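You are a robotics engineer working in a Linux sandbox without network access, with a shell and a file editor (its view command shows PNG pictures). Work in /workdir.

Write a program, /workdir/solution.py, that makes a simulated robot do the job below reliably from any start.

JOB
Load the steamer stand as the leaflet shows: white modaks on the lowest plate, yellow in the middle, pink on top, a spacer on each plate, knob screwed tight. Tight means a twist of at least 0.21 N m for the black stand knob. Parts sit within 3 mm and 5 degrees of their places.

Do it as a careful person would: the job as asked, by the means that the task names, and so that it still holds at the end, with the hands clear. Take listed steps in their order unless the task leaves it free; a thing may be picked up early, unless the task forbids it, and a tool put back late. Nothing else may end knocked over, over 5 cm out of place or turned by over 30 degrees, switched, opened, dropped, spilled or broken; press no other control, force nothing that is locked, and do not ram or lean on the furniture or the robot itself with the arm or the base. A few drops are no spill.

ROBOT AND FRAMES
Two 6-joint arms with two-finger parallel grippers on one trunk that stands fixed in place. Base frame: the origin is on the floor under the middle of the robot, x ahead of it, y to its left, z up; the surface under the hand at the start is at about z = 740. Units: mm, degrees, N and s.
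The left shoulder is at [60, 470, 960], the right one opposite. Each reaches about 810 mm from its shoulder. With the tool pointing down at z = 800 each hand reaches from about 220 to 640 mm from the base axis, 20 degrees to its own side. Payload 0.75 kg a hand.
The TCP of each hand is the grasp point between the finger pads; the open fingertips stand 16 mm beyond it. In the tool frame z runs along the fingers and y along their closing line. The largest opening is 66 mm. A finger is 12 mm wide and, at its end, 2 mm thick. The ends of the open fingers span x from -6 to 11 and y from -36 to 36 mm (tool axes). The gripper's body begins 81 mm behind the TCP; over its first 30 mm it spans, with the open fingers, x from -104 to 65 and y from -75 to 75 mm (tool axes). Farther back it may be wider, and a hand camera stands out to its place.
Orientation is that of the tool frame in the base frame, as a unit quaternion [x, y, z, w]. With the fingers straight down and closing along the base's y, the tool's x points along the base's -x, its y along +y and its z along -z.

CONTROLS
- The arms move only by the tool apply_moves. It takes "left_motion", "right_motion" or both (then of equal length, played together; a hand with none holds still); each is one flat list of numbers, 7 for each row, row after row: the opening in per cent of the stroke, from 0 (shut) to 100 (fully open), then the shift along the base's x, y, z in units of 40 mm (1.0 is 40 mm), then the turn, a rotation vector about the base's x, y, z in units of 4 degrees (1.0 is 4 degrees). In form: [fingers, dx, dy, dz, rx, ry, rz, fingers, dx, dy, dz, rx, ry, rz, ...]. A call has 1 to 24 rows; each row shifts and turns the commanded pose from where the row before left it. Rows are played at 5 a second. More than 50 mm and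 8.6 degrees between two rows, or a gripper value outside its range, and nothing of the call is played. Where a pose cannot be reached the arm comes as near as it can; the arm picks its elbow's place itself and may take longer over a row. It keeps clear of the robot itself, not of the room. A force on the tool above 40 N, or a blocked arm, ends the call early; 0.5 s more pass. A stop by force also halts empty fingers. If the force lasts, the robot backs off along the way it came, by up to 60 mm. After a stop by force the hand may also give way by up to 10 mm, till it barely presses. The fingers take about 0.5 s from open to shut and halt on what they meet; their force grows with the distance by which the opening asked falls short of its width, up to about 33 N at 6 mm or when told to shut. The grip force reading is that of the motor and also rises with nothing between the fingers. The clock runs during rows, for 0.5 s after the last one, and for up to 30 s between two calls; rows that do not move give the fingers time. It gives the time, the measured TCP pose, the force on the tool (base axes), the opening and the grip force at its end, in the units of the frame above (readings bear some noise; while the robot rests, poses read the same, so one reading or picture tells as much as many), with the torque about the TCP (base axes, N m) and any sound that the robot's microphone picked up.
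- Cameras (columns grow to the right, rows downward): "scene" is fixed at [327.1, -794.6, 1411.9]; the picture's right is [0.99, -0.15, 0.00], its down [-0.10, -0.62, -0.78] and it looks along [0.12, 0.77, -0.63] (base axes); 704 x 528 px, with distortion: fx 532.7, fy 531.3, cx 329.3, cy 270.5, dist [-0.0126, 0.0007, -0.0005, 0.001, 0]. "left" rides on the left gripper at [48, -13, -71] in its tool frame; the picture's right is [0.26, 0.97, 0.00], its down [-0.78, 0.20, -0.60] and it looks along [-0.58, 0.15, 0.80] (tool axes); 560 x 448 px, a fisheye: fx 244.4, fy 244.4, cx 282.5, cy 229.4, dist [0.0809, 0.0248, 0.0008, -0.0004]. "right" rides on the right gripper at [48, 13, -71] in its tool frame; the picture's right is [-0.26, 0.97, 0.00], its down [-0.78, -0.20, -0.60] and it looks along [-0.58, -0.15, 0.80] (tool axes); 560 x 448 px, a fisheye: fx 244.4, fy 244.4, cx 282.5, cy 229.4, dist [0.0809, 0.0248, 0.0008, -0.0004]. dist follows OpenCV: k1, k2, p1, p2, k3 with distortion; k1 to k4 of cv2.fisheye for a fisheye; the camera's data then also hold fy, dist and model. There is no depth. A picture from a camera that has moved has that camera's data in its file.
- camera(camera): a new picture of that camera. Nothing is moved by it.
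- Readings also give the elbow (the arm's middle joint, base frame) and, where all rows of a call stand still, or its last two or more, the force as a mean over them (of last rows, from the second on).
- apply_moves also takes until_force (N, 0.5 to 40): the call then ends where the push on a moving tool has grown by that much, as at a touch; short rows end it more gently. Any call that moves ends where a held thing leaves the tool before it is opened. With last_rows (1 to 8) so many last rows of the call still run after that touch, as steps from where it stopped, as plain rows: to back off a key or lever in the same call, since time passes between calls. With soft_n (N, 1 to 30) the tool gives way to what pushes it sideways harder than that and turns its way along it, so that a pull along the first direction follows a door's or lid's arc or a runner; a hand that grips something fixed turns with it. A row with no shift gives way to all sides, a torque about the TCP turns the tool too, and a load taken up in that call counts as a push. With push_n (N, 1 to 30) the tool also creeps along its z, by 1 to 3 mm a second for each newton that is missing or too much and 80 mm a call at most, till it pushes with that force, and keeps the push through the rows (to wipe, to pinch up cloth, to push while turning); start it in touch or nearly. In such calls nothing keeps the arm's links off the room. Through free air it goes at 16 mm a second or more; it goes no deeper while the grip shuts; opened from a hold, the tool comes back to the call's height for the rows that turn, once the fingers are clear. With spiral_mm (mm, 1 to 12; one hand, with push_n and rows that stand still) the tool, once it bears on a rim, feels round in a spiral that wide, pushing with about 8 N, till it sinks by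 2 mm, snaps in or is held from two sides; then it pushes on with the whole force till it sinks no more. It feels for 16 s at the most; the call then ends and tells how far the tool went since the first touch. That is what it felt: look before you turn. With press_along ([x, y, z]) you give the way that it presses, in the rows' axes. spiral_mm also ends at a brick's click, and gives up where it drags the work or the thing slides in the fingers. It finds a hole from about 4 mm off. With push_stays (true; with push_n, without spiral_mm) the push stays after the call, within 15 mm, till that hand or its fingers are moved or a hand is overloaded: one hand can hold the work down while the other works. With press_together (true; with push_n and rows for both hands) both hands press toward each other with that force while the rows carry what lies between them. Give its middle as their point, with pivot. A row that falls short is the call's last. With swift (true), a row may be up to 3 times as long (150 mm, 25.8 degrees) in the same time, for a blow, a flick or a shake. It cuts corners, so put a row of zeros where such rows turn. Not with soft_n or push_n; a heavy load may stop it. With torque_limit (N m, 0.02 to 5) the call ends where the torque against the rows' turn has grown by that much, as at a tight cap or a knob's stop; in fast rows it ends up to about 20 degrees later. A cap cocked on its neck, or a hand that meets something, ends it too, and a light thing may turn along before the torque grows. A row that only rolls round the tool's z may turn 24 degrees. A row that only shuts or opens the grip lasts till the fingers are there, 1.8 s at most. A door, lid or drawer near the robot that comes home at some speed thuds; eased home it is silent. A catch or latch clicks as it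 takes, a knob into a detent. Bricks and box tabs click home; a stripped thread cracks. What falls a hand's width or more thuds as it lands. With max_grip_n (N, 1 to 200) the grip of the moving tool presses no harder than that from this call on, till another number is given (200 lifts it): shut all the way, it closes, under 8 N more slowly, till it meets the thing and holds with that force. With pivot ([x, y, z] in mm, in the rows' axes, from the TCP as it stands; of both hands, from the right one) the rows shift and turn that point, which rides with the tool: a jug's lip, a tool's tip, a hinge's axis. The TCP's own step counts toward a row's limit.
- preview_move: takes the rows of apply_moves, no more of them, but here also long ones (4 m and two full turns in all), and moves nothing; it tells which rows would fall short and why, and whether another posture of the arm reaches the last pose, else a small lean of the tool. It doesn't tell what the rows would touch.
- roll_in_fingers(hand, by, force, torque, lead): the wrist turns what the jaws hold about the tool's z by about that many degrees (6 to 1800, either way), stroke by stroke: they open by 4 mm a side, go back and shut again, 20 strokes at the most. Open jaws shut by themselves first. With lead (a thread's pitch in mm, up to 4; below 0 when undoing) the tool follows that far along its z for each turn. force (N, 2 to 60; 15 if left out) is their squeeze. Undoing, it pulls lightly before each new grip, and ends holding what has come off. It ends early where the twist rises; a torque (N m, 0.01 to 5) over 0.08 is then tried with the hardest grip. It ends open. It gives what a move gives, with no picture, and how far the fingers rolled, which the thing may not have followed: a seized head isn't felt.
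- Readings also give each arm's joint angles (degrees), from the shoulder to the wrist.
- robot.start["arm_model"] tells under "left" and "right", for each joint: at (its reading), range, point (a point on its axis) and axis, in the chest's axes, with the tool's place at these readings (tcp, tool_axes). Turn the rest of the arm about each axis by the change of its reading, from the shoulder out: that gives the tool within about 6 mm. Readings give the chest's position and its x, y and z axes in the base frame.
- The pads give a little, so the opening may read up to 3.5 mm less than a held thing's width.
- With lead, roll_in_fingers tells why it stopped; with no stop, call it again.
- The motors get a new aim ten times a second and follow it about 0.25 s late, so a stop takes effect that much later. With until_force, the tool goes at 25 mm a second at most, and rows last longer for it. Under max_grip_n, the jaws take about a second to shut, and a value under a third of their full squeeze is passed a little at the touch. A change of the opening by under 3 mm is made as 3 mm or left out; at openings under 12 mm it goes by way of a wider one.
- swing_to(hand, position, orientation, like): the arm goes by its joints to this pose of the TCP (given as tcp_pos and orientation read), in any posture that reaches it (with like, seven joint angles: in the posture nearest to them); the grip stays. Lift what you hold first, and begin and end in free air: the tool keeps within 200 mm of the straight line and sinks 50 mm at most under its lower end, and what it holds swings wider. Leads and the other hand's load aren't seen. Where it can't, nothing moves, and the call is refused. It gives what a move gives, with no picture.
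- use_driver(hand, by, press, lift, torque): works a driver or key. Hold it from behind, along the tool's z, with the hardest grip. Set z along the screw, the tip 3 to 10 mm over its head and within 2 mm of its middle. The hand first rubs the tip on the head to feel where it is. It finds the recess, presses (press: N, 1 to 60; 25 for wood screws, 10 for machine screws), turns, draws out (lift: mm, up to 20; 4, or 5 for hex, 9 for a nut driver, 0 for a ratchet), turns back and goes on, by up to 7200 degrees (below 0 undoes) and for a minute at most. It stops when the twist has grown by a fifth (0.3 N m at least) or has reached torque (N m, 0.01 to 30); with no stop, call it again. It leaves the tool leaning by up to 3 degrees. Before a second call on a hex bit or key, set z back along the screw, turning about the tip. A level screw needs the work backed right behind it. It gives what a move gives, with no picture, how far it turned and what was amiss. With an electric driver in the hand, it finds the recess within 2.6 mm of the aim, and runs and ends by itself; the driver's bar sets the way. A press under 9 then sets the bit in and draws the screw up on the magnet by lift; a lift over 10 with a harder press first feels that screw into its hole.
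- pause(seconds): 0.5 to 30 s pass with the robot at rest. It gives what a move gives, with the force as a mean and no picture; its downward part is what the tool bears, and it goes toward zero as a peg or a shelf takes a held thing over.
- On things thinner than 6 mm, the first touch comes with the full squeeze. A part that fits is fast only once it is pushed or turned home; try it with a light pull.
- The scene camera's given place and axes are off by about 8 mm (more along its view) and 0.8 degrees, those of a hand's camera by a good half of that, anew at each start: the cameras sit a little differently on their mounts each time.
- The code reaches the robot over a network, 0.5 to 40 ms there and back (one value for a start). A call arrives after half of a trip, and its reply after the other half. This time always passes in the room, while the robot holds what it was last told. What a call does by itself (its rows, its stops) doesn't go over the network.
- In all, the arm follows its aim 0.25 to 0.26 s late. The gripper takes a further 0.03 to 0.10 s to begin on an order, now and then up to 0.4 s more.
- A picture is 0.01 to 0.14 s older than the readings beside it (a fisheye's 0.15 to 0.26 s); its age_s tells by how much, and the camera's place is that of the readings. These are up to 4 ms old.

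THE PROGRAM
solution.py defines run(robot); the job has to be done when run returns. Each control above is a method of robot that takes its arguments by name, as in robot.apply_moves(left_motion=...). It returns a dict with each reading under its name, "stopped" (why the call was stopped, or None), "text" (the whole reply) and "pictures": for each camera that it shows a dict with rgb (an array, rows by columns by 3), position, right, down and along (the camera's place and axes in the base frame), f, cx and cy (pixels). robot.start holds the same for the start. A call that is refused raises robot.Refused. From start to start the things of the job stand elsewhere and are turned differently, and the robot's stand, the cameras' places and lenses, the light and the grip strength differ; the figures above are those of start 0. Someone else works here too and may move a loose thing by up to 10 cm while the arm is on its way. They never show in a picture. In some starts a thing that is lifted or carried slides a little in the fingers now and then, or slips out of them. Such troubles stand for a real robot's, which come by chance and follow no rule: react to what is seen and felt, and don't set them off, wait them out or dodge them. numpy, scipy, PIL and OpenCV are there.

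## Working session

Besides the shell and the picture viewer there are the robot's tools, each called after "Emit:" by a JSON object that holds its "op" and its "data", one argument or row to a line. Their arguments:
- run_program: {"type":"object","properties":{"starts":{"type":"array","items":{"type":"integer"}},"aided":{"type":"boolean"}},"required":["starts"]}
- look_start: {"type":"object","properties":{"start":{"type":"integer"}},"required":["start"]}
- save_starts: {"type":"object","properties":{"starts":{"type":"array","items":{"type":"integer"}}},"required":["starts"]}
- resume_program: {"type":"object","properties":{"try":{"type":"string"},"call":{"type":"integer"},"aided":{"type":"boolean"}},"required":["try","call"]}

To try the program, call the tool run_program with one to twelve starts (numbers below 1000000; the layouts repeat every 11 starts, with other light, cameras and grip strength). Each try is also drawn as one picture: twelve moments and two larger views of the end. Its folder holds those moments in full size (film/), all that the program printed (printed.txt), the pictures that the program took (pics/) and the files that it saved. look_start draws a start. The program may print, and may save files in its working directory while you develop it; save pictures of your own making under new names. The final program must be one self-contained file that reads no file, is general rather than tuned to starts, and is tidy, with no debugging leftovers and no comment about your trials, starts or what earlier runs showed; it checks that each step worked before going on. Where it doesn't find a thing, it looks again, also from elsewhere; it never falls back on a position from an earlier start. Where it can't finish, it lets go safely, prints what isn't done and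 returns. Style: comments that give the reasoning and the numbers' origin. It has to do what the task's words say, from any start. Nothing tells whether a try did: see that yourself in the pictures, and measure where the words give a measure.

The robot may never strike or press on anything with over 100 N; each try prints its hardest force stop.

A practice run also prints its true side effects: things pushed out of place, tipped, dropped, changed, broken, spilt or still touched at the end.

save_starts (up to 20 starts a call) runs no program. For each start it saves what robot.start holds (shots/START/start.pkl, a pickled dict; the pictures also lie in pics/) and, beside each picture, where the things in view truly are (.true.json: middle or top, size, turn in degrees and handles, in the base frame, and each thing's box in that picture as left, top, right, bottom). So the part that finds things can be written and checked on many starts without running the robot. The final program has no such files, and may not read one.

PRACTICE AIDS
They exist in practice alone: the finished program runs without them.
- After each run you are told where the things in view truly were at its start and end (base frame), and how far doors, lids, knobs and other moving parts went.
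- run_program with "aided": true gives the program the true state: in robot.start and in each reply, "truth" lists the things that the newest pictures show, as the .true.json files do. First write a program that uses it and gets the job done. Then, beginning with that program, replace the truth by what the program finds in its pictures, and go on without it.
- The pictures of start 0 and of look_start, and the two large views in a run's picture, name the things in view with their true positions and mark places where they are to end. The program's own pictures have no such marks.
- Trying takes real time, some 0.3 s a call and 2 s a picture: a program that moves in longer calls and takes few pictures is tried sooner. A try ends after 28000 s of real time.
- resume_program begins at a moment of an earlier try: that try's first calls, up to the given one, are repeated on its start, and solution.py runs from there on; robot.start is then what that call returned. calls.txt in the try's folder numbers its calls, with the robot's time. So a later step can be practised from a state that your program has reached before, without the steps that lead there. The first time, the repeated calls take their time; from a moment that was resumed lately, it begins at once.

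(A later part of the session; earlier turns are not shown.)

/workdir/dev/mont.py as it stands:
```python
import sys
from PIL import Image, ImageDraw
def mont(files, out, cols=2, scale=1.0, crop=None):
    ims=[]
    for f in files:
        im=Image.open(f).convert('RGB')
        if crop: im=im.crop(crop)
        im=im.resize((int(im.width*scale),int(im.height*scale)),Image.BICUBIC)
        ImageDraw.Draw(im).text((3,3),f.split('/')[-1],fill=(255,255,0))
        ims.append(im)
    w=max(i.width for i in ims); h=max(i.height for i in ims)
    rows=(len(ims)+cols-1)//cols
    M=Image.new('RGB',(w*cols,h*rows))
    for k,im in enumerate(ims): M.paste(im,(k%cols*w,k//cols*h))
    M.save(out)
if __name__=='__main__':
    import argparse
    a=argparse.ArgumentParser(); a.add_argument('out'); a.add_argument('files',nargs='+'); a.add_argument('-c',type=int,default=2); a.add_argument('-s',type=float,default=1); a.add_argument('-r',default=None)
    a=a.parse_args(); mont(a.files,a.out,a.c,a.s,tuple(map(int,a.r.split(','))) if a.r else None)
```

```bash
cd /workdir; cat src/g_job.py
```

```text
# ------------------------------------------------------------------- the job

class Grip:
    """How a part is taken: the place on its axis at height waist comes to the point pad of the
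    tool, with the jaws that far open; shut with that force, they then read about width."""

    def __init__(self, waist, pad, opening, width, weight, force=200):
        self.waist, self.pad = waist * UP, np.array(pad, float)
        self.opening, self.width, self.weight, self.force = opening, width, weight, force

    def tcp(self, p, R):
        return p + self.waist - R @ self.pad


# Hub, spacer and knob are gripped from the side, at a slant that leaves the rod free above them.
# To be turned the knob has to lie on the tool's axis. A modak dents from 7 N on; it is taken by
# its belly and in the middle of the pads, lest they squeeze it out.
SLANT = 52.
SLANTS = SLANT, 44.   # the steeper one reaches farther, but not far down the rod
GRIPS = {PLATE: Grip(14, (5.9, 0, 7.1), 38, 21, .1), SPACER: Grip(15, (5.9, 0, 7.1), 40, 21, .06),
         KNOB: Grip(15, (5.9, 0, 7.1), 50, 32, .02),
         **{kind: Grip(14.5, (2.5, 0, 8), 54, 33, .03, 5) for kind in MODAKS}}
TURNING = Grip(11, (0, 0, 10), 44, 32, 0)
KNOB_REST = ROD_TOP - 7   # the knob drops so far on the rod before its thread begins

# Here the left arm reaches the rod and the right one all four cups, which it does best when they
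# lie to both sides of its line to the rod.
WORKPLACE = np.array([315., -22., TABLE])
CUP_YAW = bearing(WORKPLACE - SHOULDER['right']) + 46
TRAY_MARGIN = 66.   # the tray's corners lie up to 60 mm beyond its modaks
ASTRAY = 10.   # mm that the stand may be off that place
REACH = 720.   # farther from the left shoulder, the arm is too stretched for a good grip on a hub
HOVER = 48.    # a carried part clears the modaks' tips
NARROW = 47.   # the jaws' opening round a modak between its neighbours on a plate


def from_segment(p, a, b):
    return norm((p - a - np.clip((p - a) @ (b - a) / max((b - a) @ (b - a), 1), 0, 1) * (b - a))[:2])


def is_tight(twists):
    """Whether readings, less the wrist's friction, prove the 0.21 N m asked for. A single one may be
    0.1 off. Where weak fingers slip or the stand turns along, more of them make up for the margin."""
    return any(sum(twist > least for twist in twists) >= n for n, least in ((2, .36), (4, .31), (12, .27)))


class Job(Room):

    def ways(self, arm, kind, p, tilts, columns, headings=range(0, 360, 10), rise=HOVER, opening=None):
        """(hardship, heading, tilt) of each workable way to hold a part at p, the easiest first.
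        The camera's line of sight has to stay free like the hand itself. After a mishap a little
        chance is mixed in, so that the same way is not tried over and over."""
        grip, found = GRIPS[kind], []
        shape = hand_shape(arm.side, opening or grip.opening, np.linspace(arm.build.lens_p, grip.pad, 9)[:6])
        for heading, tilt in itertools.product(headings, tilts):
            R = pointing(heading, tilt)
            cost = hardship(arm, grip.tcp(p, R), R, rise, shape, columns)
            if cost < 1:
                aside = abs(wrap(heading - bearing(p - SHOULDER[arm.side])))
                found.append((cost + .02 * aside / 90 + self.whim * self.dice.random(), heading, tilt))
        return sorted(found)

    def side_ways(self, thing):
        """The hub grips best on its flats, which lie every 30 degrees from between the cups."""
        headings = bearing(thing.R[:, 0]) + np.arange(15, 375, 30 if thing.kind is PLATE else 10)
        return self.ways(self.left, thing.kind, thing.p, SLANTS, self.columns(thing), headings)

    # ---- taking and setting down

    def sight(self, arm, thing, off):
        """Looks at a part that stands within off mm of where it is thought to be."""
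        view = arm.look()
        fit = refit(view, thing.kind, thing.p, thing.R, spread(off, off, 1.5, .5, .5, 5), off + 3)
        if not fit:
            raise Trouble(f'the {thing.kind.name} is not where it was')
        thing.p, thing.R = fit.pose()
        return view

    def check_hold(self, arm):
        """Measures how the part lies in the fingers now. They flatten a modak from 37 mm on."""
        view, (p, R), kind = arm.look(), arm.pose(), arm.held.kind
        fit = refit(view, kind, p + R @ arm.hold[0], R @ arm.hold[1], spread(.8, .3, .8, 1.5, 2, 3, axes=R), 6,
                    R @ np.diag([1, min(arm.opening / 37, 1), 1]) @ R.T)
        if not fit or arm.opening < GRIPS[kind].width - 6:
            raise Trouble(f'the {kind.name} is not in the fingers as it should be')
        arm.hold = fit.in_tool()
        return view

    def carried(self, arm):
        p, R = arm.pose()
        return p + R @ arm.hold[0]

    def holding(self, arm, p, R):
        """The tool pose near R at which the held part stands upright at p."""
        R = turn(np.cross(R @ arm.hold[1][:, 2], UP) / DEG) @ R
        return p - R @ arm.hold[0], R

    def take(self, arm, thing, R):
        grip = GRIPS[thing.kind]
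        arm.fingers(grip.opening if thing in self.loose else NARROW, 3, max_grip_n=200)
        self.go(arm, grip.tcp(thing.p, R) + HOVER * UP, R)
        self.sight(arm, thing, 6)
        arm.line(grip.tcp(thing.p, R) + 5 * UP, R, 15)
        for _ in range(3):
            arm.settle(grip.tcp(thing.p, R), R, (1.2, 1.2, 1.2, 2.5), grip.pad, 4)
            self.sight(arm, thing, 1.5)
            miss = arm.miss(grip.tcp(thing.p, R), R, grip.pad)
            if norm(miss[:2]) < 2 and abs(miss[2]) < 2:
                break
        else:
            raise Trouble(f'the hand does not get to the {thing.kind.name}')
        if abs(arm.fingers(0, 7, max_grip_n=grip.force) - grip.width) > 5:
            raise Trouble(f'the fingers did not shut on the {thing.kind.name}')
        p, R = arm.pose()
        arm.held, arm.hold, arm.payload = thing, ((thing.p - p) @ R * [1, 0, 1], R.T @ thing.R), grip.weight
        arm.origin = thing.p, R, self.loose if thing in self.loose else self.loaded
        arm.origin[2].remove(thing)
        arm.line(p + HOVER * UP, R, 15)
        self.check_hold(arm)

    def let_go(self, arm, where, opening):
        thing = arm.held
        thing.p, thing.R, thing.checked = self.carried(arm), arm.pose()[1] @ arm.hold[1], False
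        where.append(thing)
        arm.held, arm.payload = None, 0.
        arm.fingers(opening, 5)
        return thing

    def free_place(self, arm, kind, near, keep_clear):
        """The bare place on the table that is nearest to near and easy to reach."""
        places = [np.array([x, y, TABLE]) for x in range(300, 760, 20) for y in range(-560, 580, 20)]
        for p in sorted(places, key=lambda p: norm(p - near)):
            if (norm((p - SHOULDER[arm.side])[:2]) < 640 and keep_clear(p, kind)
                    and all(norm((p - other.p)[:2]) > kind.radius + other.kind.radius + 14
                            for other in self.loose if other.p is not near)):
                rim = p + ring(kind.radius + 8, 0, 24)
                bare = sample(self.bare, (rim[:, :2] - [axis[0] for axis in self.GRID]) / 5) > .5
                if np.all(bare | (norm((rim - near)[:, :2]) < kind.radius + 15)):
                    yield p

    def set_aside(self, thing, keep_clear):
        arm, kind, ups = self.left, thing.kind, self.side_ways(thing)
        if not ups:
            raise Trouble(f'the {kind.name} is out of reach')
        for p in self.free_place(arm, kind, thing.p, keep_clear):
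            downs = self.ways(arm, kind, p, [ups[0][2]], self.columns(thing))
            if downs and downs[0][0] < .3 + self.whim:
                self.take(arm, thing, pointing(*ups[0][1:]))
                self.set_down(arm, p, pointing(*downs[0][1:]), self.loose)
                return self.park(arm)
        raise Trouble(f'there is no free place for the {kind.name}')

    def clear_way(self, keep_clear, kinds):
        for thing in [thing for thing in self.loose if thing.kind in kinds]:
            if not keep_clear(thing.p, thing.kind):
                self.set_aside(thing, keep_clear)

    def draw_in(self, plate, depth):
        """Draws a far plate within reach, with the shut fingers hooked behind its near rim. Their
        aim lies depth mm under the plate's face, so that the soft arm presses on it."""
        arm, outward = self.left, at_height(plate.p - SHOULDER['left'], 0)
        pull, corner = unit(outward) * (REACH - 35) - outward, np.array([8.6, 0, 16])
        self.clear_way(lambda p, kind: from_segment(p, plate.p, plate.p + pull) > PLATE.radius + kind.radius + 8,
                       (SPACER, KNOB))

        def tcp(R, z):
            return plate.p + (PLATE.radius - 11) * unit(pull) + (PLATE_FACE + z) * UP - R @ corner

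        shape, columns = hand_shape('left', 0), self.columns(plate)
        cost, R = min(((max(hardship(arm, tcp(R, 0) + k * pull, R, HOVER, shape, columns) for k in (0, .5, 1)), R)
                       for R in (pointing(bearing(outward) + swing, tilt)
                                 for swing in (0, -20, 20) for tilt in range(20, 50, 5))), key=lambda way: way[0])
        if cost > 1:
            raise Trouble('the plate is out of reach')
        arm.fingers(66, 3, max_grip_n=200)
        self.go(arm, tcp(R, HOVER), R)
        self.sight(arm, plate, 6)
        arm.fingers(0)
        arm.line(tcp(R, 8), R, 12)
        arm.sink(8 + depth)
        arm.line(tcp(R, -depth) + pull + 8 * unit(pull), R, 6, free=False)
        plate.p = plate.p + pull
        arm.line(tcp(R, HOVER), R, 12, free=False)
        arm.fingers(66)
        self.search(arm)

    def fetch_plate(self):
        """Sees to it that a plate lies within reach."""
        def distance(plate):
            return norm((plate.p - SHOULDER['left'])[:2])

        for depth in 8, 11, 14:
            plate = min(self.find(self.left, PLATE), key=distance)
            if distance(plate) > REACH:
                self.draw_in(plate, depth)

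    def set_down(self, arm, p, R, where):
        self.go(arm, *self.holding(arm, p + HOVER * UP, R), 15)
        arm.line(*self.holding(arm, p + 4 * UP, R), 15)
        arm.sink((arm.pose()[0] - self.holding(arm, p, R)[0])[2] + 1)
        thing = self.let_go(arm, where, GRIPS[arm.held.kind].opening)
        thing.p = at_height(thing.p, p[2])
        arm.line(arm.pose()[0] + HOVER * UP)
        self.sight(arm, thing, 6)

    def recover(self):
        """After a mishap: puts back what is still held, draws the hands clear and looks round. What
        has slipped out over its place on the stand counts as there till a look tells."""
        busy = [arm for arm in self.arms if arm.held or arm.pose()[0][2] < self.OVERVIEW_HEIGHT - 15]
        for arm in busy:
            arm.payload *= bool(arm.held)
            rod = min((norm(((self.carried(arm) if arm.held else arm.pose()[0]) - stand.p)[:2])
                       for stand in self.all(STAND)), default=np.inf)
            if arm.held and arm.fingers(0, 3) < GRIPS[arm.held.kind].width - 6:
                self.let_go(arm, self.loaded if rod < (70 if arm.held.kind in MODAKS else 8) else [], NARROW)
            elif not arm.held:
                arm.fingers(max(arm.opening, NARROW))
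            p = arm.pose()[0]
            arm.line(at_height(p, max(p[2] + 20, ROD_TOP + 50)) if rod < 25 else p + 40 * UP, speed=10, free=False)
            if arm.held:
                self.set_down(arm, *arm.origin)
            self.park(arm)
        for arm in busy or self.arms:
            self.search(arm)
            self.park(arm)

    # ---- the stand

    def beside_tray(self, p):
        """The place nearest to p, on its left, where the stand's foot is clear of the tray."""
        for shift in range(0, 300, 2):
            if all(norm((p + [0, shift, 0] - thing.p)[:2]) > STAND.radius + TRAY_MARGIN
                   for thing in self.loose if thing.kind in MODAKS and thing.p[1] < p[1] + 60):
                break
        return p + [0, shift, 0]

    def rod_grip(self, stand, track):
        """The arm that slides the stand along the track most easily, and its pose for a place of the
        stand and a distance short of the rod. A low grip is the steadiest; a high and flat one
        reaches farther and clears the robot's base."""
        def pose(arm, rise, tilt, swing, p, back=0.):
            heading = bearing(p - SHOULDER[arm.side]) + swing
            return at_height(p, BOSS_TOP + rise) - (back + 2) * toward(heading), pointing(heading, tilt)

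        columns, shapes, found = self.columns(stand), {arm: hand_shape(arm.side, 66) for arm in self.arms}, []
        for way in itertools.product(self.arms, (32, 75, 120), (44, SLANT, 60, 68), range(-60, 61, 10)):
            arm, rise, tilt, _ = way
            cost = max(hardship(arm, *pose(*way, p, back), 0, shapes[arm], columns) for p in track for back in (0, 50))
            if cost < 1:
                found.append((cost + rise / 150 + abs(tilt - SLANT) / 80 + self.whim * self.dice.random(), way))
        if not found:
            raise Trouble('the stand is out of reach')
        way = min(found, key=lambda item: item[0])[1]
        return way[0], functools.partial(pose, *way)

    def bring_stand(self):
        """Clears its way, then slides the stand by its rod to where both arms reach it."""
        stand, goal = self.find(self.right, STAND)[0], self.beside_tray(WORKPLACE)
        if norm(stand.p - goal) < ASTRAY - 3:
            return
        track = [stand.p] + [self.beside_tray(p) for p in np.linspace(stand.p, goal, 7)[1:]]

        def keep_clear(p, kind):
            return (min(from_segment(p, a, b) for a, b in zip(track, track[1:])) > STAND.radius + kind.radius + 12
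                    and norm((p - goal)[:2]) > PLATE.radius + kind.radius + 25)

        self.clear_way(keep_clear, (PLATE, SPACER, KNOB))
        arm, pose = self.rod_grip(stand, track)
        arm.fingers(66, 3, max_grip_n=200)
        vantage = next(filter(None, (self.vantage(arm, stand.p, far, 0, 25, 0) for far in (230, 290, 350))), None)
        if vantage:
            self.go(arm, *vantage)
            self.sight(arm, stand, 6)
        self.go(arm, *pose(stand.p, 50), 15)
        arm.line(*pose(stand.p), 15)
        if abs(arm.fingers(0, 6) - 2 * ROD_RADIUS) > 3:
            raise Trouble('the fingers did not shut on the rod')
        # The hand bears most of the weight, yet trails its aim under the foot's friction; what is
        # missing is added next time.
        p, R = pose(stand.p)
        rod, lead, arm.payload = at_height(stand.p - p, 0) @ R, np.zeros(3), .5
        arm.follow(arm.paced([arm.q] + [arm.joints(*pose(p)) for p in track[1:]], 8), False)
        for tries in range(8, -1, -1):
            p, R = arm.pose()
            stand.p = at_height(p + R @ rod, TABLE)
            if norm(goal - stand.p) < 3.5 or not tries:
                break
            lead += .7 * (goal - stand.p)
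            arm.line(*pose(goal + lead), 8, free=False)
< truncated lines 292-346 >
..._height(rod, ROD_TOP + 3.5) + shift * unit(at_height(R[:, 2], 0))
            arm.line(*self.holding(arm, aim + .5 * UP, R), 8)
            arm.settle(*self.holding(arm, aim, R), (.5, 1.5, .8, 3), arm.hold[0], 10)
            arm.sink(9)
            for depth, wiggle, begun in (9, .6, np.inf), (14, .6, ROD_TOP - 4), (24, 1.5, ROD_TOP - 4):
                if entered < self.carried(arm)[2] < begun:
                    arm.sink(depth, wiggle)
            if self.carried(arm)[2] < entered:
                self.check_hold(arm)
                if self.carried(arm)[2] < entered + 1 and norm((self.carried(arm) - rod)[:2]) < 7:
                    return
            arm.sink(self.carried(arm)[2] - ROD_TOP - 15)
            self.check_hold(arm)
        raise Trouble(f'the {arm.held.kind.name} does not go on the rod')

    def put_on_rod(self, kind):
        arm, seat, options = self.left, KNOB_REST if kind is KNOB else self.seat(), []
        if kind is PLATE:
            self.fetch_plate()
        self.find(arm, kind)
        stand = self.find(arm, STAND)[0]
        columns = [[*stand.p[:2], ROD_RADIUS, ROD_TOP]] + self.columns(
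            stand, *(thing for thing in self.loaded if thing.kind not in MODAKS))
        downs = self.ways(arm, kind, at_height(stand.p, seat), SLANTS, columns, range(0, 360, 5), ROD_TOP + 25 - seat)
        downs = [way for way in downs for R in [pointing(*way[1:])]
                 if all(strain(arm.build.joints(p, R)) < 1.5 for p in self.rod_views(R))]
        for thing in self.all(kind):
            for (cost, heading, tilt), (more, final, same) in itertools.product(self.side_ways(thing), downs):
                askew = wrap(bearing(thing.R[:, 0]) + final - heading - CUP_YAW, 90) if kind is PLATE else 0
                if tilt == same:
                    options.append((cost + more + (askew / 12) ** 2 + norm(thing.p - stand.p) / 1000
                                    + (SLANT - tilt) / 80, thing, pointing(heading, tilt), pointing(final, tilt)))
        if not options:
            raise Trouble(f'no {kind.name} is within reach')
        _, thing, up, R = min(options, key=lambda option: option[0])
        rod = self.locate_rod(R)
        if not self.loaded and norm(rod - self.beside_tray(WORKPLACE)) > ASTRAY:
            raise Trouble('the stand is not in its place')
        self.take(arm, thing, up)

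        def at(z):
            return self.holding(arm, at_height(rod, z), R)

        def place():
            return self.carried(arm)

        self.go(arm, *at(ROD_TOP + 25))
        self.enter(arm, rod, R)
        rod = place()
        if kind is not KNOB:
            arm.line(*at(max(ROD_TOP - 60, seat + 4)), 10, free=False)
            self.check_hold(arm)
            arm.line(*at(seat + 4), 12, free=False)
        # Friction on the rod holds the soft arm back; the last millimetres the part slides alone.
        arm.line(*at(seat - 3), 4, free=False)
        if place()[2] > seat + 4:
            arm.sink(10, 1.)
        if place()[2] > seat + 8:
            raise Trouble(f'the {kind.name} sticks on the rod')
        self.let_go(arm, self.loaded, GRIPS[kind].opening)
        arm.line(arm.pose()[0] - 50 * R[:, 2] + 20 * UP, R)
        self.see_seated(thing)

    def see_seated(self, thing):
        p = at_height(self.all(STAND)[0].p, KNOB_REST if thing.kind is KNOB else self.seat() - thing.kind.height)
        fit = refit(self.left.look(), thing.kind, p, rz(bearing(thing.R[:, 0])), spread(3, 3, 1.5, .5, .5, 8), 8)
        if fit and abs(fit.pose()[0][2] - p[2]) < 4:
            (thing.p, thing.R), thing.checked = fit.pose(), True
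        return thing.checked

    def thread(self, kind, level):
        """Sees to it that the part of this kind and level sits on the rod."""
        if not self.loaded:
            self.bring_stand()
        if self.count(kind) < level:
            self.put_on_rod(kind)
        thing = self.loaded[-1]
        for swing in 0, 25, -25:
            if not thing.checked:
                p = at_height(self.find(self.left, STAND)[0].p, self.seat() + 45)
                heading = bearing(p - SHOULDER['left']) + swing
                self.go(self.left, p - 40 * toward(heading), pointing(heading, 35), 15)
                self.see_seated(thing)
        if not thing.checked:
            self.loaded.pop()
            raise Trouble(f'the {kind.name} does not sit on the rod')
        if kind is not PLATE:
            self.park(self.left)

    # ---- modaks

    def top_plate(self):
        return [thing for thing in self.loaded if thing.kind is PLATE][-1]

    def see_plate(self, view, off):
        """Measures the top plate anew; the stand and what lies on the plate go along."""
        plate = self.top_plate()
        fit = refit(view, PLATE, plate.p, plate.R, spread(off, off, off, .7, .7, off), off + 3)
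        if not fit or fit.holes < 8:
            other = refit(view, PLATE, *seek_plate(view, plate.p, plate.R), spread(2, 2, 2, .7, .7, 2), 4)
            fit = other if other and other.holes >= 8 else fit
        if not fit:
            raise Trouble('the plate is not where it was')
        p, R = fit.pose()
        for thing in self.all(STAND) + self.loaded:
            if thing.kind not in MODAKS and thing is not plate:
                thing.p = at_height(p, thing.p[2])
            elif thing.p[2] > plate.p[2]:
                thing.p = p + R @ ((thing.p - plate.p) @ plate.R)
        plate.p, plate.R = p, R

    def cup_error(self, modak, cup):
        plate = self.top_plate()
        return norm(((modak.p - plate.p) @ plate.R - cup)[:2])

    def modak_ways(self, kind, p, without, opening):
        """For each tilt of the hand, the easiest way to hold a modak at p."""
        plate = self.top_plate()
        below = [thing for thing in self.loaded if thing.kind is PLATE or thing.p[2] < plate.p[2]]
        return {tilt: way for tilt in (-10, 0, 10, 20, 30, 40) for way in self.ways(
            self.right, kind, p, [tilt], self.columns(*without, *below), range(0, 360, 6), HOVER, opening)[:1]}

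    def modak_move(self, kind, placed, slack):
        """The next modak to carry, the hand's turn at both ends, and its cup. The hand keeps its
        tilt, so that the modak stays upright; far ones on the tray need much tilt, which the rod
        allows at two cups only. So all four are shared out at once, and one that is placed already
        may have to make way. The far cups come first."""
        plate = self.top_plate()
        wanted = len(CUPS) - len(placed)
        things = placed + (self.find(self.right, kind, wanted) if wanted else [])
        cups = sorted(CUPS, key=lambda cup: -norm(plate.p + plate.R @ cup - SHOULDER['right']))
        sitting = [[thing for thing in placed if self.cup_error(thing, cup) < 2 * kind.radius] for cup in cups]
        ups = [self.modak_ways(kind, thing.p, [thing], NARROW if thing in placed else None) for thing in things]
        downs = [self.modak_ways(kind, plate.p + plate.R @ cup, there, NARROW) for cup, there in zip(cups, sitting)]
        costs, moves = np.full((len(cups), len(things)), 9.), {}
        for (i, cup), (k, thing) in itertools.product(enumerate(cups), enumerate(things)):
            if thing in placed and self.cup_error(thing, cup) < slack:
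                costs[i, k] = -1
                continue
            for tilt in ups[k].keys() & downs[i].keys():
                cost = ups[k][tilt][0] + downs[i][tilt][0] + tilt / 400 + (thing not in sitting[i])
                if cost < costs[i, k]:
                    costs[i, k] = cost
                    if sitting[i] in ([], [thing]):
                        moves[i, k] = thing, pointing(*ups[k][tilt][1:]), pointing(*downs[i][tilt][1:]), cup
        for pair in zip(*linear_sum_assignment(costs)):
            if pair in moves:
                return moves[pair]
        raise Trouble(f'no {kind.name} is within reach')

    def see_modak(self, view, thing, off):
        """Measures a modak on the top plate, which the same view has just measured."""
        plate = self.top_plate()
        p = plate.p + plate.R @ at_height((thing.p - plate.p) @ plate.R, PLATE_FACE)
        fit = refit(view, thing.kind, p, plate.R, spread(off, off, .2, .3, .3, 10, axes=plate.R), off + 2)
        if fit and fit.share > .35 and fit.seen > .7:
            thing.p, thing.R = fit.pose()
            thing.checked = True
        return thing.checked

    def carry_modak(self, thing, up, R, cup):
        arm, plate = self.right, self.top_plate()

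        def at(rise):
            return self.holding(arm, plate.p + plate.R @ cup + rise * UP, R)

        self.take(arm, thing, up)
        self.go(arm, *at(HOVER), 15)
        self.see_plate(self.check_hold(arm), 4)
        arm.line(*at(6), 12)
        with contextlib.suppress(Trouble):   # from so near, too much may be hidden
            self.see_plate(self.check_hold(arm), 1.5)
        arm.settle(*at(2.5), (.7, 1.2, 1.5, 3), arm.hold[0], 6)
        arm.nudge(*at(0), (.7, 1.2, 1.5, 3), arm.hold[0], False)
        self.let_go(arm, self.loaded, NARROW)
        arm.line(arm.pose()[0] + HOVER * UP, R, 15)
        view = arm.look()
        self.see_plate(view, 2)
        self.see_modak(view, thing, 3)

    def check_modak(self, thing):
        """Looks for a modak on the plate from up to three sides, and forgets it if it is not there."""
        arm = self.right
        arm.fingers(66, 3)
        for _, heading, tilt in sorted(self.modak_ways(thing.kind, thing.p, [thing], None).values())[:3]:
            R = pointing(heading, tilt)
            self.go(arm, GRIPS[thing.kind].tcp(thing.p, R) + HOVER * UP, R, 15)
            view = arm.look()
            self.see_plate(view, 4)
            if self.see_modak(view, thing, 3) or self.see_modak(view, thing, 15):
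                return
        self.loaded.remove(thing)
        raise Trouble(f'a {thing.kind.name} is not in its cup')

    def fill(self, kind):
        """Fills the cups of the top plate and mends what sits askew. The slack keeps clear of the
        3 mm that are allowed by more than a measurement may be off."""
        for slack in [2.] * 8 + [2.5] * 6:
            placed = [thing for thing in self.loaded if thing.kind is kind]
            for thing in placed:
                if not thing.checked:
                    self.check_modak(thing)
            if all(any(self.cup_error(thing, cup) < slack for thing in placed) for cup in CUPS):
                return self.park(self.right)
            self.carry_modak(*self.modak_move(kind, placed, slack))
        raise Trouble(f'a {kind.name} does not stay in its place')

    # ---- the knob

    def over_rod(self):
        """The right hand's turn for work on the knob: upright, with its last joint in mid range."""
        return pointing(bearing(self.top_plate().p - SHOULDER['right']), 0)

    def knob_height(self):
        """How far the knob is above the top spacer, seen from above it."""
        arm, plate, R = self.right, self.top_plate(), self.over_rod()
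        self.go(arm, at_height(plate.p, ROD_TOP + 45), R, 12)
        view, seat = arm.look(), PLATE.height + SPACER.height
        self.see_plate(view, 5)
        fit = refit(view, KNOB, plate.p + plate.R @ [0, 0, seat + 4], plate.R, spread(.2, .2, 6, .3, .3, .3), 8)
        if not fit:
            self.loaded.pop()
            raise Trouble('the knob is not on the rod')
        return ((fit.pose()[0] - plate.p) @ plate.R)[2] - seat

    def stroke(self, friction, twists):
        """Grips the knob and turns it by 300 degrees, till it is tight or till the fingers slip, and
        adds to the twists read. On the spacer they grow by about .01 N m a degree, so a long step
        from a loose knob cannot overdo it. The shoulder presses a little, which keeps the stand from
        turning along."""
        arm = self.right
        width = arm.fingers(0, 5)
        if abs(width - TURNING.width) > 4:
            raise Trouble('the fingers did not shut on the knob')
        stance = arm.q - arm.sag(arm.q)
        while arm.q[5] < 145 and arm.opening > width - 2 and not is_tight(twists):
            step = 25 if twists and max(twists[-3:]) < .12 else 5
            twists.append(arm.roll(min(arm.q[5] + step, 150), 8, stance + [0, .7, 0, 0, 0, 0]) - friction)
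        arm.roll(arm.q[5], 8, stance)
        arm.fingers(TURNING.opening, 3)

    def tighten(self):
        """The last joint turns the knob while the others hold their place: roll_in_fingers lets the
        soft arm sink with each stroke. The grip is low enough for the knob's whole way down. Rolling
        back with open fingers tells how much of a twist reading is the wrist's own friction."""
        arm, R, frictions, twists = self.right, self.over_rod(), [], []
        arm.fingers(TURNING.opening, 3, max_grip_n=200)
        self.knob_height()
        p = TURNING.tcp(at_height(self.top_plate().p, self.seat() - KNOB.height + 2), R)
        arm.line(p + 5 * UP, R, 12)

        def centre(*tolerances):
            if not any(arm.settle(p, rz(-arm.miss(p, R)[5]) @ R, each, TURNING.pad, 4) for each in tolerances):
                raise Trouble('the hand does not get to the knob')

        while not is_tight(twists):
            if len(frictions) > 15:   # twice as many strokes as the thread needs
                raise Trouble('the knob does not get tight')
            centre((3, 8, 3, 20))
            frictions.append(-arm.roll(-150, 20, arm.q - arm.sag(arm.q)))
            centre((1, 2, 1, 20), (2.5, 3, 2, 20))
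            self.stroke(np.median(frictions), twists)
        arm.line(arm.pose()[0] + 35 * UP, speed=12, free=False)
        if self.knob_height() > 3.5:
            raise Trouble('the knob is stuck above the spacer')
        self.park(arm)

    def screw_knob(self):
        self.thread(KNOB, 1)
        self.tighten()

    # ---- the whole job

    def attempt(self, step, *arguments):
        """Each step goes by what is known to be done, so it can be taken up again after a mishap."""
        for tries in range(10):
            self.whim = .1 * max(tries - 1, 0)
            try:
                if tries:
                    self.recover()
                return step(*arguments)
            except Trouble as trouble:
                last = trouble
        raise last

    def give_up(self):
        """Leaves the hands empty and clear, as far as that can be done without dropping anything."""
        for _ in range(3):
            try:
                return self.recover()
            except Trouble as trouble:
                print(f'While letting go: {trouble}.')

    def steps(self):
        """What is to do, in the leaflet's order."""
        yield 'looking round', self.survey
        for level, kind in enumerate(MODAKS, 1):
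            yield f'plate {level}', self.thread, PLATE, level
            yield f'spacer {level}', self.thread, SPACER, level
            yield f'the {kind.name}s', self.fill, kind
        yield 'the knob', self.screw_knob
```

```bash
cd /workdir; awk '{print}' runs/042_start300/calls.txt | sed -n '225,300p' | awk '{printf "%s:%s:%s ", $1,$2,substr($4,1,3)}'; echo; cd runs/042_start300/pics; python3 /workdir/dev/mont.py /workdir/v/m.png -c 4 -s .6 363_left.png 365_left.png 367_left.png 371_left.png 374_left.png 378_left.png 381_left.png 388_left.png 390_left.png 396_left.png 398_left.png 400_left.png 402_left.png 406_left.png 409_left.png 420_left.png
```

```text
225:510.5:cam 226:515.9:app 227:516.6:swi 228:518.5:app 229:522.2:app 230:522.6:cam 231:525.4:app 232:526.9:app 233:527.3:cam 234:529.9:app 235:532.6:app 236:533.0:cam 237:538.7:app 238:540.4:app 239:540.8:cam 240:543.8:app 241:544.2:cam 242:546.1:app 243:547.5:app 244:549.0:app 245:550.5:app 246:553.2:app 247:553.6:cam 248:555.7:app 249:561.0:app 250:563.4:app 251:563.8:cam 252:566.5:app 253:568.4:app 254:568.8:cam 255:571.3:app 256:574.0:app 257:574.4:cam 258:579.9:app 259:582.0:app 260:582.4:cam 261:585.4:app 262:585.8:cam 263:587.5:app 264:589.1:app 265:590.6:app 266:593.3:app 267:593.7:cam 268:595.9:app 269:601.2:app 270:602.2:app 271:602.6:cam 272:605.3:app 273:606.9:app 274:608.4:app 275:608.8:cam 276:611.4:app 277:614.1:app 278:614.5:cam 279:620.5:app 280:623.4:app 281:623.8:cam 282:626.7:app 283:627.1:cam 284:629.1:app 285:630.5:app 286:632.0:app 287:633.5:app 288:636.2:app 289:636.6:cam 290:638.9:app 291:644.3:app 292:648.6:app 293:649.0:cam 294:651.8:app 295:653.7:app 296:655.4:app 297:656.7:app 298:657.1:cam 299:659.8:app 300:662.6:app 
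```

View /workdir/v/m.png

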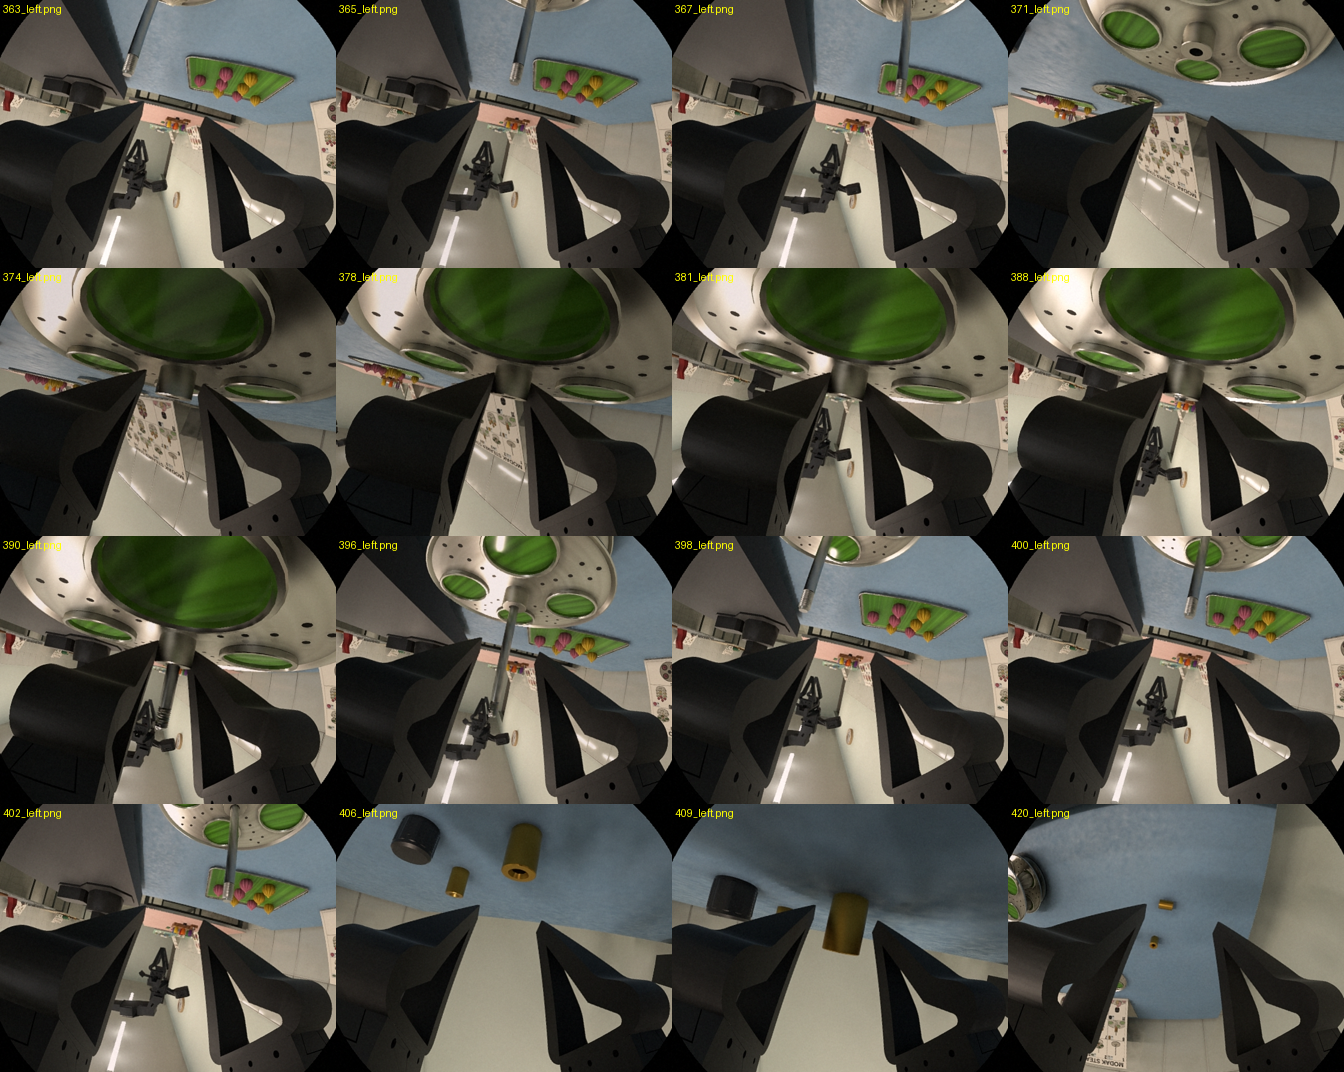

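```bash
cd /workdir; python3 - <<'E'
import os
calls=[l.split() for l in open('runs/042_start300/calls.txt')]
cams=[c for c in calls if c[-1]=='camera']
pics=sorted(p for p in os.listdir('runs/042_start300/pics') if p.endswith('png') and not p.startswith('000'))
print(len(cams),len(pics))
for c,p in zip(cams,pics):
    if 395<int(p[:3])<440: print(c,p)
i=[c for c,p in zip(cams,pics) if p.startswith('406')][0]
k=calls.index(i)
for c in calls[k-3:k+22]: print(c)
E
cat src/b_arm.py
```

```text
242 242
['346', '755.1', 's', 'camera'] 396_left.png
['348', '758.8', 's', 'camera'] 398_left.png
['350', '761.5', 's', 'camera'] 400_left.png
['352', '764.4', 's', 'camera'] 402_left.png
['356', '776.0', 's', 'camera'] 406_left.png
['359', '780.7', 's', 'camera'] 409_left.png
['369', '799.3', 's', 'camera'] 420_left.png
['371', '803.1', 's', 'camera'] 422_left.png
['373', '807.2', 's', 'camera'] 424_left.png
['375', '811.0', 's', 'camera'] 426_left.png
['379', '822.6', 's', 'camera'] 430_left.png
['381', '825.3', 's', 'camera'] 432_left.png
['383', '828.1', 's', 'camera'] 434_left.png
['387', '835.7', 's', 'camera'] 438_left.png
['353', '766.0', 's', 'apply_moves']
['354', '771.5', 's', 'apply_moves']
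['355', '775.6', 's', 'apply_moves']
['356', '776.0', 's', 'camera']
['357', '778.5', 's', 'apply_moves']
['358', '780.3', 's', 'apply_moves']
['359', '780.7', 's', 'camera']
['360', '782.6', 's', 'apply_moves']
['361', '785.4', 's', 'apply_moves']
['362', '786.6', 's', 'apply_moves']
['363', '788.1', 's', 'apply_moves']
['364', '790.8', 's', 'apply_moves']
['365', '791.5', 's', 'swing_to']
['366', '796.9', 's', 'apply_moves']
['367', '797.6', 's', 'swing_to']
['368', '798.9', 's', 'apply_moves']
['369', '799.3', 's', 'camera']
['370', '802.6', 's', 'apply_moves']
['371', '803.1', 's', 'camera']
['372', '806.8', 's', 'apply_moves']
['373', '807.2', 's', 'camera']
['374', '810.6', 's', 'apply_moves']
['375', '811.0', 's', 'camera']
['376', '816.2', 's', 'apply_moves']
['377', '816.9', 's', 'swing_to']


# ------------------------------------------------------------ moving an arm

class Arm:
    """Moves one arm to true poses in spite of its soft joints and their friction.

    A joint moves only once its command leads it by the friction's dead band, on top of the sag
    under gravity. So each joint's command leads in the way it has to go, and at the end of a
    move falls back to the middle of the band, where the joint stays put.
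    """

    BAND = np.array([.25, .7, .4, .16, .16, .28])      # degrees of lag in a slow move
    SCATTER = np.array([.1, .12, .25, .17, .17, .2])   # how far from its aim a joint then stops
    STROKE = 66.

    def __init__(self, robot, side):
        self.robot, self.side = robot, side
        self.build = Build(side, robot.start)
        self.grip = 100.
        self.payload = 0.
        # The part in the fingers, its pose in the tool frame, and where and how it was taken.
        self.held = self.hold = self.origin = None
        self.bias = np.zeros(6)
        self.command, self.adrift = None, True
        self.note(robot.start)

    def note(self, reply):
        self.reply = reply
        self.q = read_joints(self.side, reply)
        self.opening = reply[self.side + '_opening']
        return reply

    def pose(self):
        return self.build.tool(self.q)

    def sag(self, q):
        """Degrees that each joint hangs below its command: lever arms times stiffness."""
        p, _, points, axes = chain(self.side, q)
        elbow, wrist, tip = (np.cross(at - points, -UP) @ axes.T for at in (points[2], points[3], p))
        own = np.array([0, 2.2 * elbow[1, 1] + 1.43 * tip[1, 1], 1.95 * wrist[2, 2],
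                        2.4 * tip[3, 3], 2.4 * tip[4, 4], 0])
        return (own + self.payload * np.array([0, 2.2, 3, 8, 8, 0]) * np.diag(tip)) / 1000 - self.bias

    def call(self, control, **arguments):
        try:
            return self.note(control(**arguments))
        except self.robot.Refused as refusal:
            self.adrift = True
            raise Trouble(f'a move of the {self.side} arm was refused: {refusal}') from None

    def anchor(self):
        """Rows are steps from a commanded pose that is never reported: set it outright."""
        p, R = chain(self.side, self.q - self.sag(self.q))[:2]
        self.call(self.robot.swing_to, hand=self.side, position=p.tolist(),
                  orientation=Rotation.from_matrix(R).as_quat().tolist())
        self.command, self.adrift = (p, R), False

    def play(self, commands, **options):
        """Sends joint commands as rows. After a stop the arm holds its place, under a command that
        can only be guessed."""
        for first in range(0, len(commands), 24):
            rows, last = [], self.command
            for q in commands[first:first + 24]:
                p, R = chain(self.side, q)[:2]
                rows += [self.grip, *((p - last[0]) / 40), *(rotvec(R @ last[1].T) / 4)]
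                last = p, R
            options[self.side + '_motion'] = [float(v) for v in rows]
            stopped = self.call(self.robot.apply_moves, **options)['stopped']
            if stopped:
                self.command, self.adrift = chain(self.side, self.q - self.sag(self.q))[:2], True
                raise Trouble(f'the {self.side} arm was stopped: {stopped}')
            self.command = last

    def follow(self, path, free=True):
        """Leads the joints along a path of readings, one a row. In free air the miss at its end
        is due to the sag alone, and is learned."""
        start, commands, lead = self.q, [], np.zeros(6)
        for before, q in zip([start, *path], path):
            lead = np.where(np.abs(q - before) > 1e-3, np.sign(q - before), lead)
            commands.append(q - self.sag(q) + lead * self.BAND)
        commands += [commands[-1]] * 2 + [path[-1] - self.sag(path[-1])]
        self.play(commands)
        if free and not self.adrift:
            self.bias += .3 * np.abs(lead) * np.clip(path[-1] - self.q, -.6, .6)

    def joints(self, p, R):
        q = self.build.joints(p, R)
        if q is None or np.any(q < JOINT_LOW) or np.any(q > JOINT_HIGH):
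            raise Trouble(f'the {self.side} arm cannot reach {np.round(p)}')
        return q

    def paced(self, waypoints, speed):
        """Rows along joint waypoints, speeding up and slowing down gently. A row makes at most
        speed mm and a fifth as many degrees, which leaves room for the lead within its limits."""
        waypoints = np.array(waypoints)
        poses = [chain(self.side, q)[:2] for q in waypoints]
        steps = [max(norm(b[0] - a[0]), 5 * norm(rotvec(b[1] @ a[1].T)), 2.5 * np.abs(v - u).max(), 1e-6)
                 for a, b, u, v in zip(poses, poses[1:], waypoints, waypoints[1:])]
        length = np.r_[0, np.cumsum(steps)]
        n = int(np.ceil(length[-1] / speed)) + (4 if length[-1] > 4 else 0)
        rate = np.minimum(np.minimum(np.arange(1, n + 1), np.arange(n, 0, -1) - .5), 3.5)
        marks = np.cumsum(rate) / rate.sum() * length[-1]
        return list(np.column_stack([np.interp(marks, length, joint) for joint in waypoints.T]))

    def line(self, p, R=None, speed=25., free=True):
        """Moves the TCP in a straight line."""
        p0, R0 = self.pose()
        swing = np.zeros(3) if R is None else rotvec(R @ R0.T)
        n = int(max(norm(p - p0) / 10, norm(swing) / 3)) + 1
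        way = [self.joints(p0 + (p - p0) * k / n, turn(swing * k / n) @ R0) for k in range(1, n + 1)]
        self.follow(self.paced([self.q, *way], speed), free)

    def sweep(self, way, speed=30.):
        """Moves by the joints through the waypoints; for free air only."""
        fine = [q for a, b in zip(way, way[1:]) for q in np.linspace(a, b, int(np.abs(b - a).max() / 4) + 2)[1:]]
        self.follow(self.paced([self.q, *fine], speed))

    def miss(self, p, R, point=np.zeros(3)):
        """How far a point of the tool and the tool's axes are from their places at pose p, R."""
        now_p, now_R = self.pose()
        return np.r_[p + R @ point - now_p - now_R @ point, rotvec(R @ now_R.T)]

    def nudge(self, p, R, tolerance, point=np.zeros(3), free=True):
        """One small step toward a pose. Each joint that moves adds its scatter, so only the
        set of joints moves that promises the least miss."""
        scale = 1 / np.array(tolerance, float)[[0, 0, 1, 2, 2, 3]]
        now_p, now_R, points, axes = self.build.chain(self.q)
        J = jacobian(points, axes, now_p + now_R @ point) * scale[:, None]
        miss, options = self.miss(p, R, point) * scale, []
        for used in itertools.product([0., 1.], repeat=6):
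            A = J * used
            step = np.linalg.solve(A.T @ A + .02 * np.eye(6), A.T @ miss)
            options.append((np.sum((miss - A @ step) ** 2) + .5 * np.sum((A * self.SCATTER) ** 2), step))
        step = min(options[1:], key=lambda option: option[0])[1]
        n = int(norm((J @ step / scale)[:3]) / 2) + 1
        self.follow([self.q + step * k / n for k in range(1, n + 1)], free)

    def settle(self, p, R, tolerance=(.7, 1.5, 1., 2.), point=np.zeros(3), tries=8):
        """Nudges till the miss is within tolerance: mm across, mm in height, degrees of lean,
        degrees about the vertical."""
        for left in range(tries, -1, -1):
            miss = self.miss(p, R, point)
            if np.all(np.array([norm(miss[:2]), abs(miss[2]), norm(miss[3:5]), abs(miss[5])]) < tolerance):
                return True
            if left:
                self.nudge(p, R, tolerance, point)
        return False

    def sink(self, depth, wiggle=0.):
        """Goes down by the shoulder alone, so that no other joint adds its scatter. A wiggle of
        so many mm, once round in eight rows, keeps the swing and the elbow from sticking, so that
        a funnel can steer the hand."""
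        p, _, points, axes = self.build.chain(self.q)
        J, n = jacobian(points, axes, p), 16 if wiggle else int(abs(depth) / 1.5) + 1
        share = np.arange(1, n + 1) / n
        path = np.tile(self.q, (n, 1))
        path[:, 0] += wiggle * np.sin(4 * np.pi * share) / norm(J[:2, 0])
        path[:, 1] -= depth * share / J[2, 1]
        path[:, 2] += wiggle * np.cos(4 * np.pi * share) * (share < 1) / norm(J[:3, 2])
        self.follow(list(path), False)

    def roll(self, to, pace, stance):
        """Turns the last joint alone by pace degrees a row, the others being commanded to stance.
        Gives the twist then read about that joint's axis."""
        angles = np.linspace(self.q[5], to, int(abs(to - self.q[5]) / pace) + 2)
        self.play([np.r_[stance[:5], angle] for angle in [*angles, to]])
        return -chain(self.side, self.q)[1][:, 2] @ self.reply[self.side + '_moment']

    def look(self):
        """A picture is a quarter of a second old, so the arm first comes to rest."""
        time.sleep(.4)
        return View(self.robot.camera(camera=self.side)['pictures'][self.side], self.build, self.q, self.opening)

    def fingers(self, width, rows=4, **options):
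        """Opens or shuts to this width in mm while the arm rests."""
        self.grip = float(np.clip(100 * width / self.STROKE, 0, 100))
        self.play([self.q - self.sag(self.q)] * rows, **options)
        return self.opening
```

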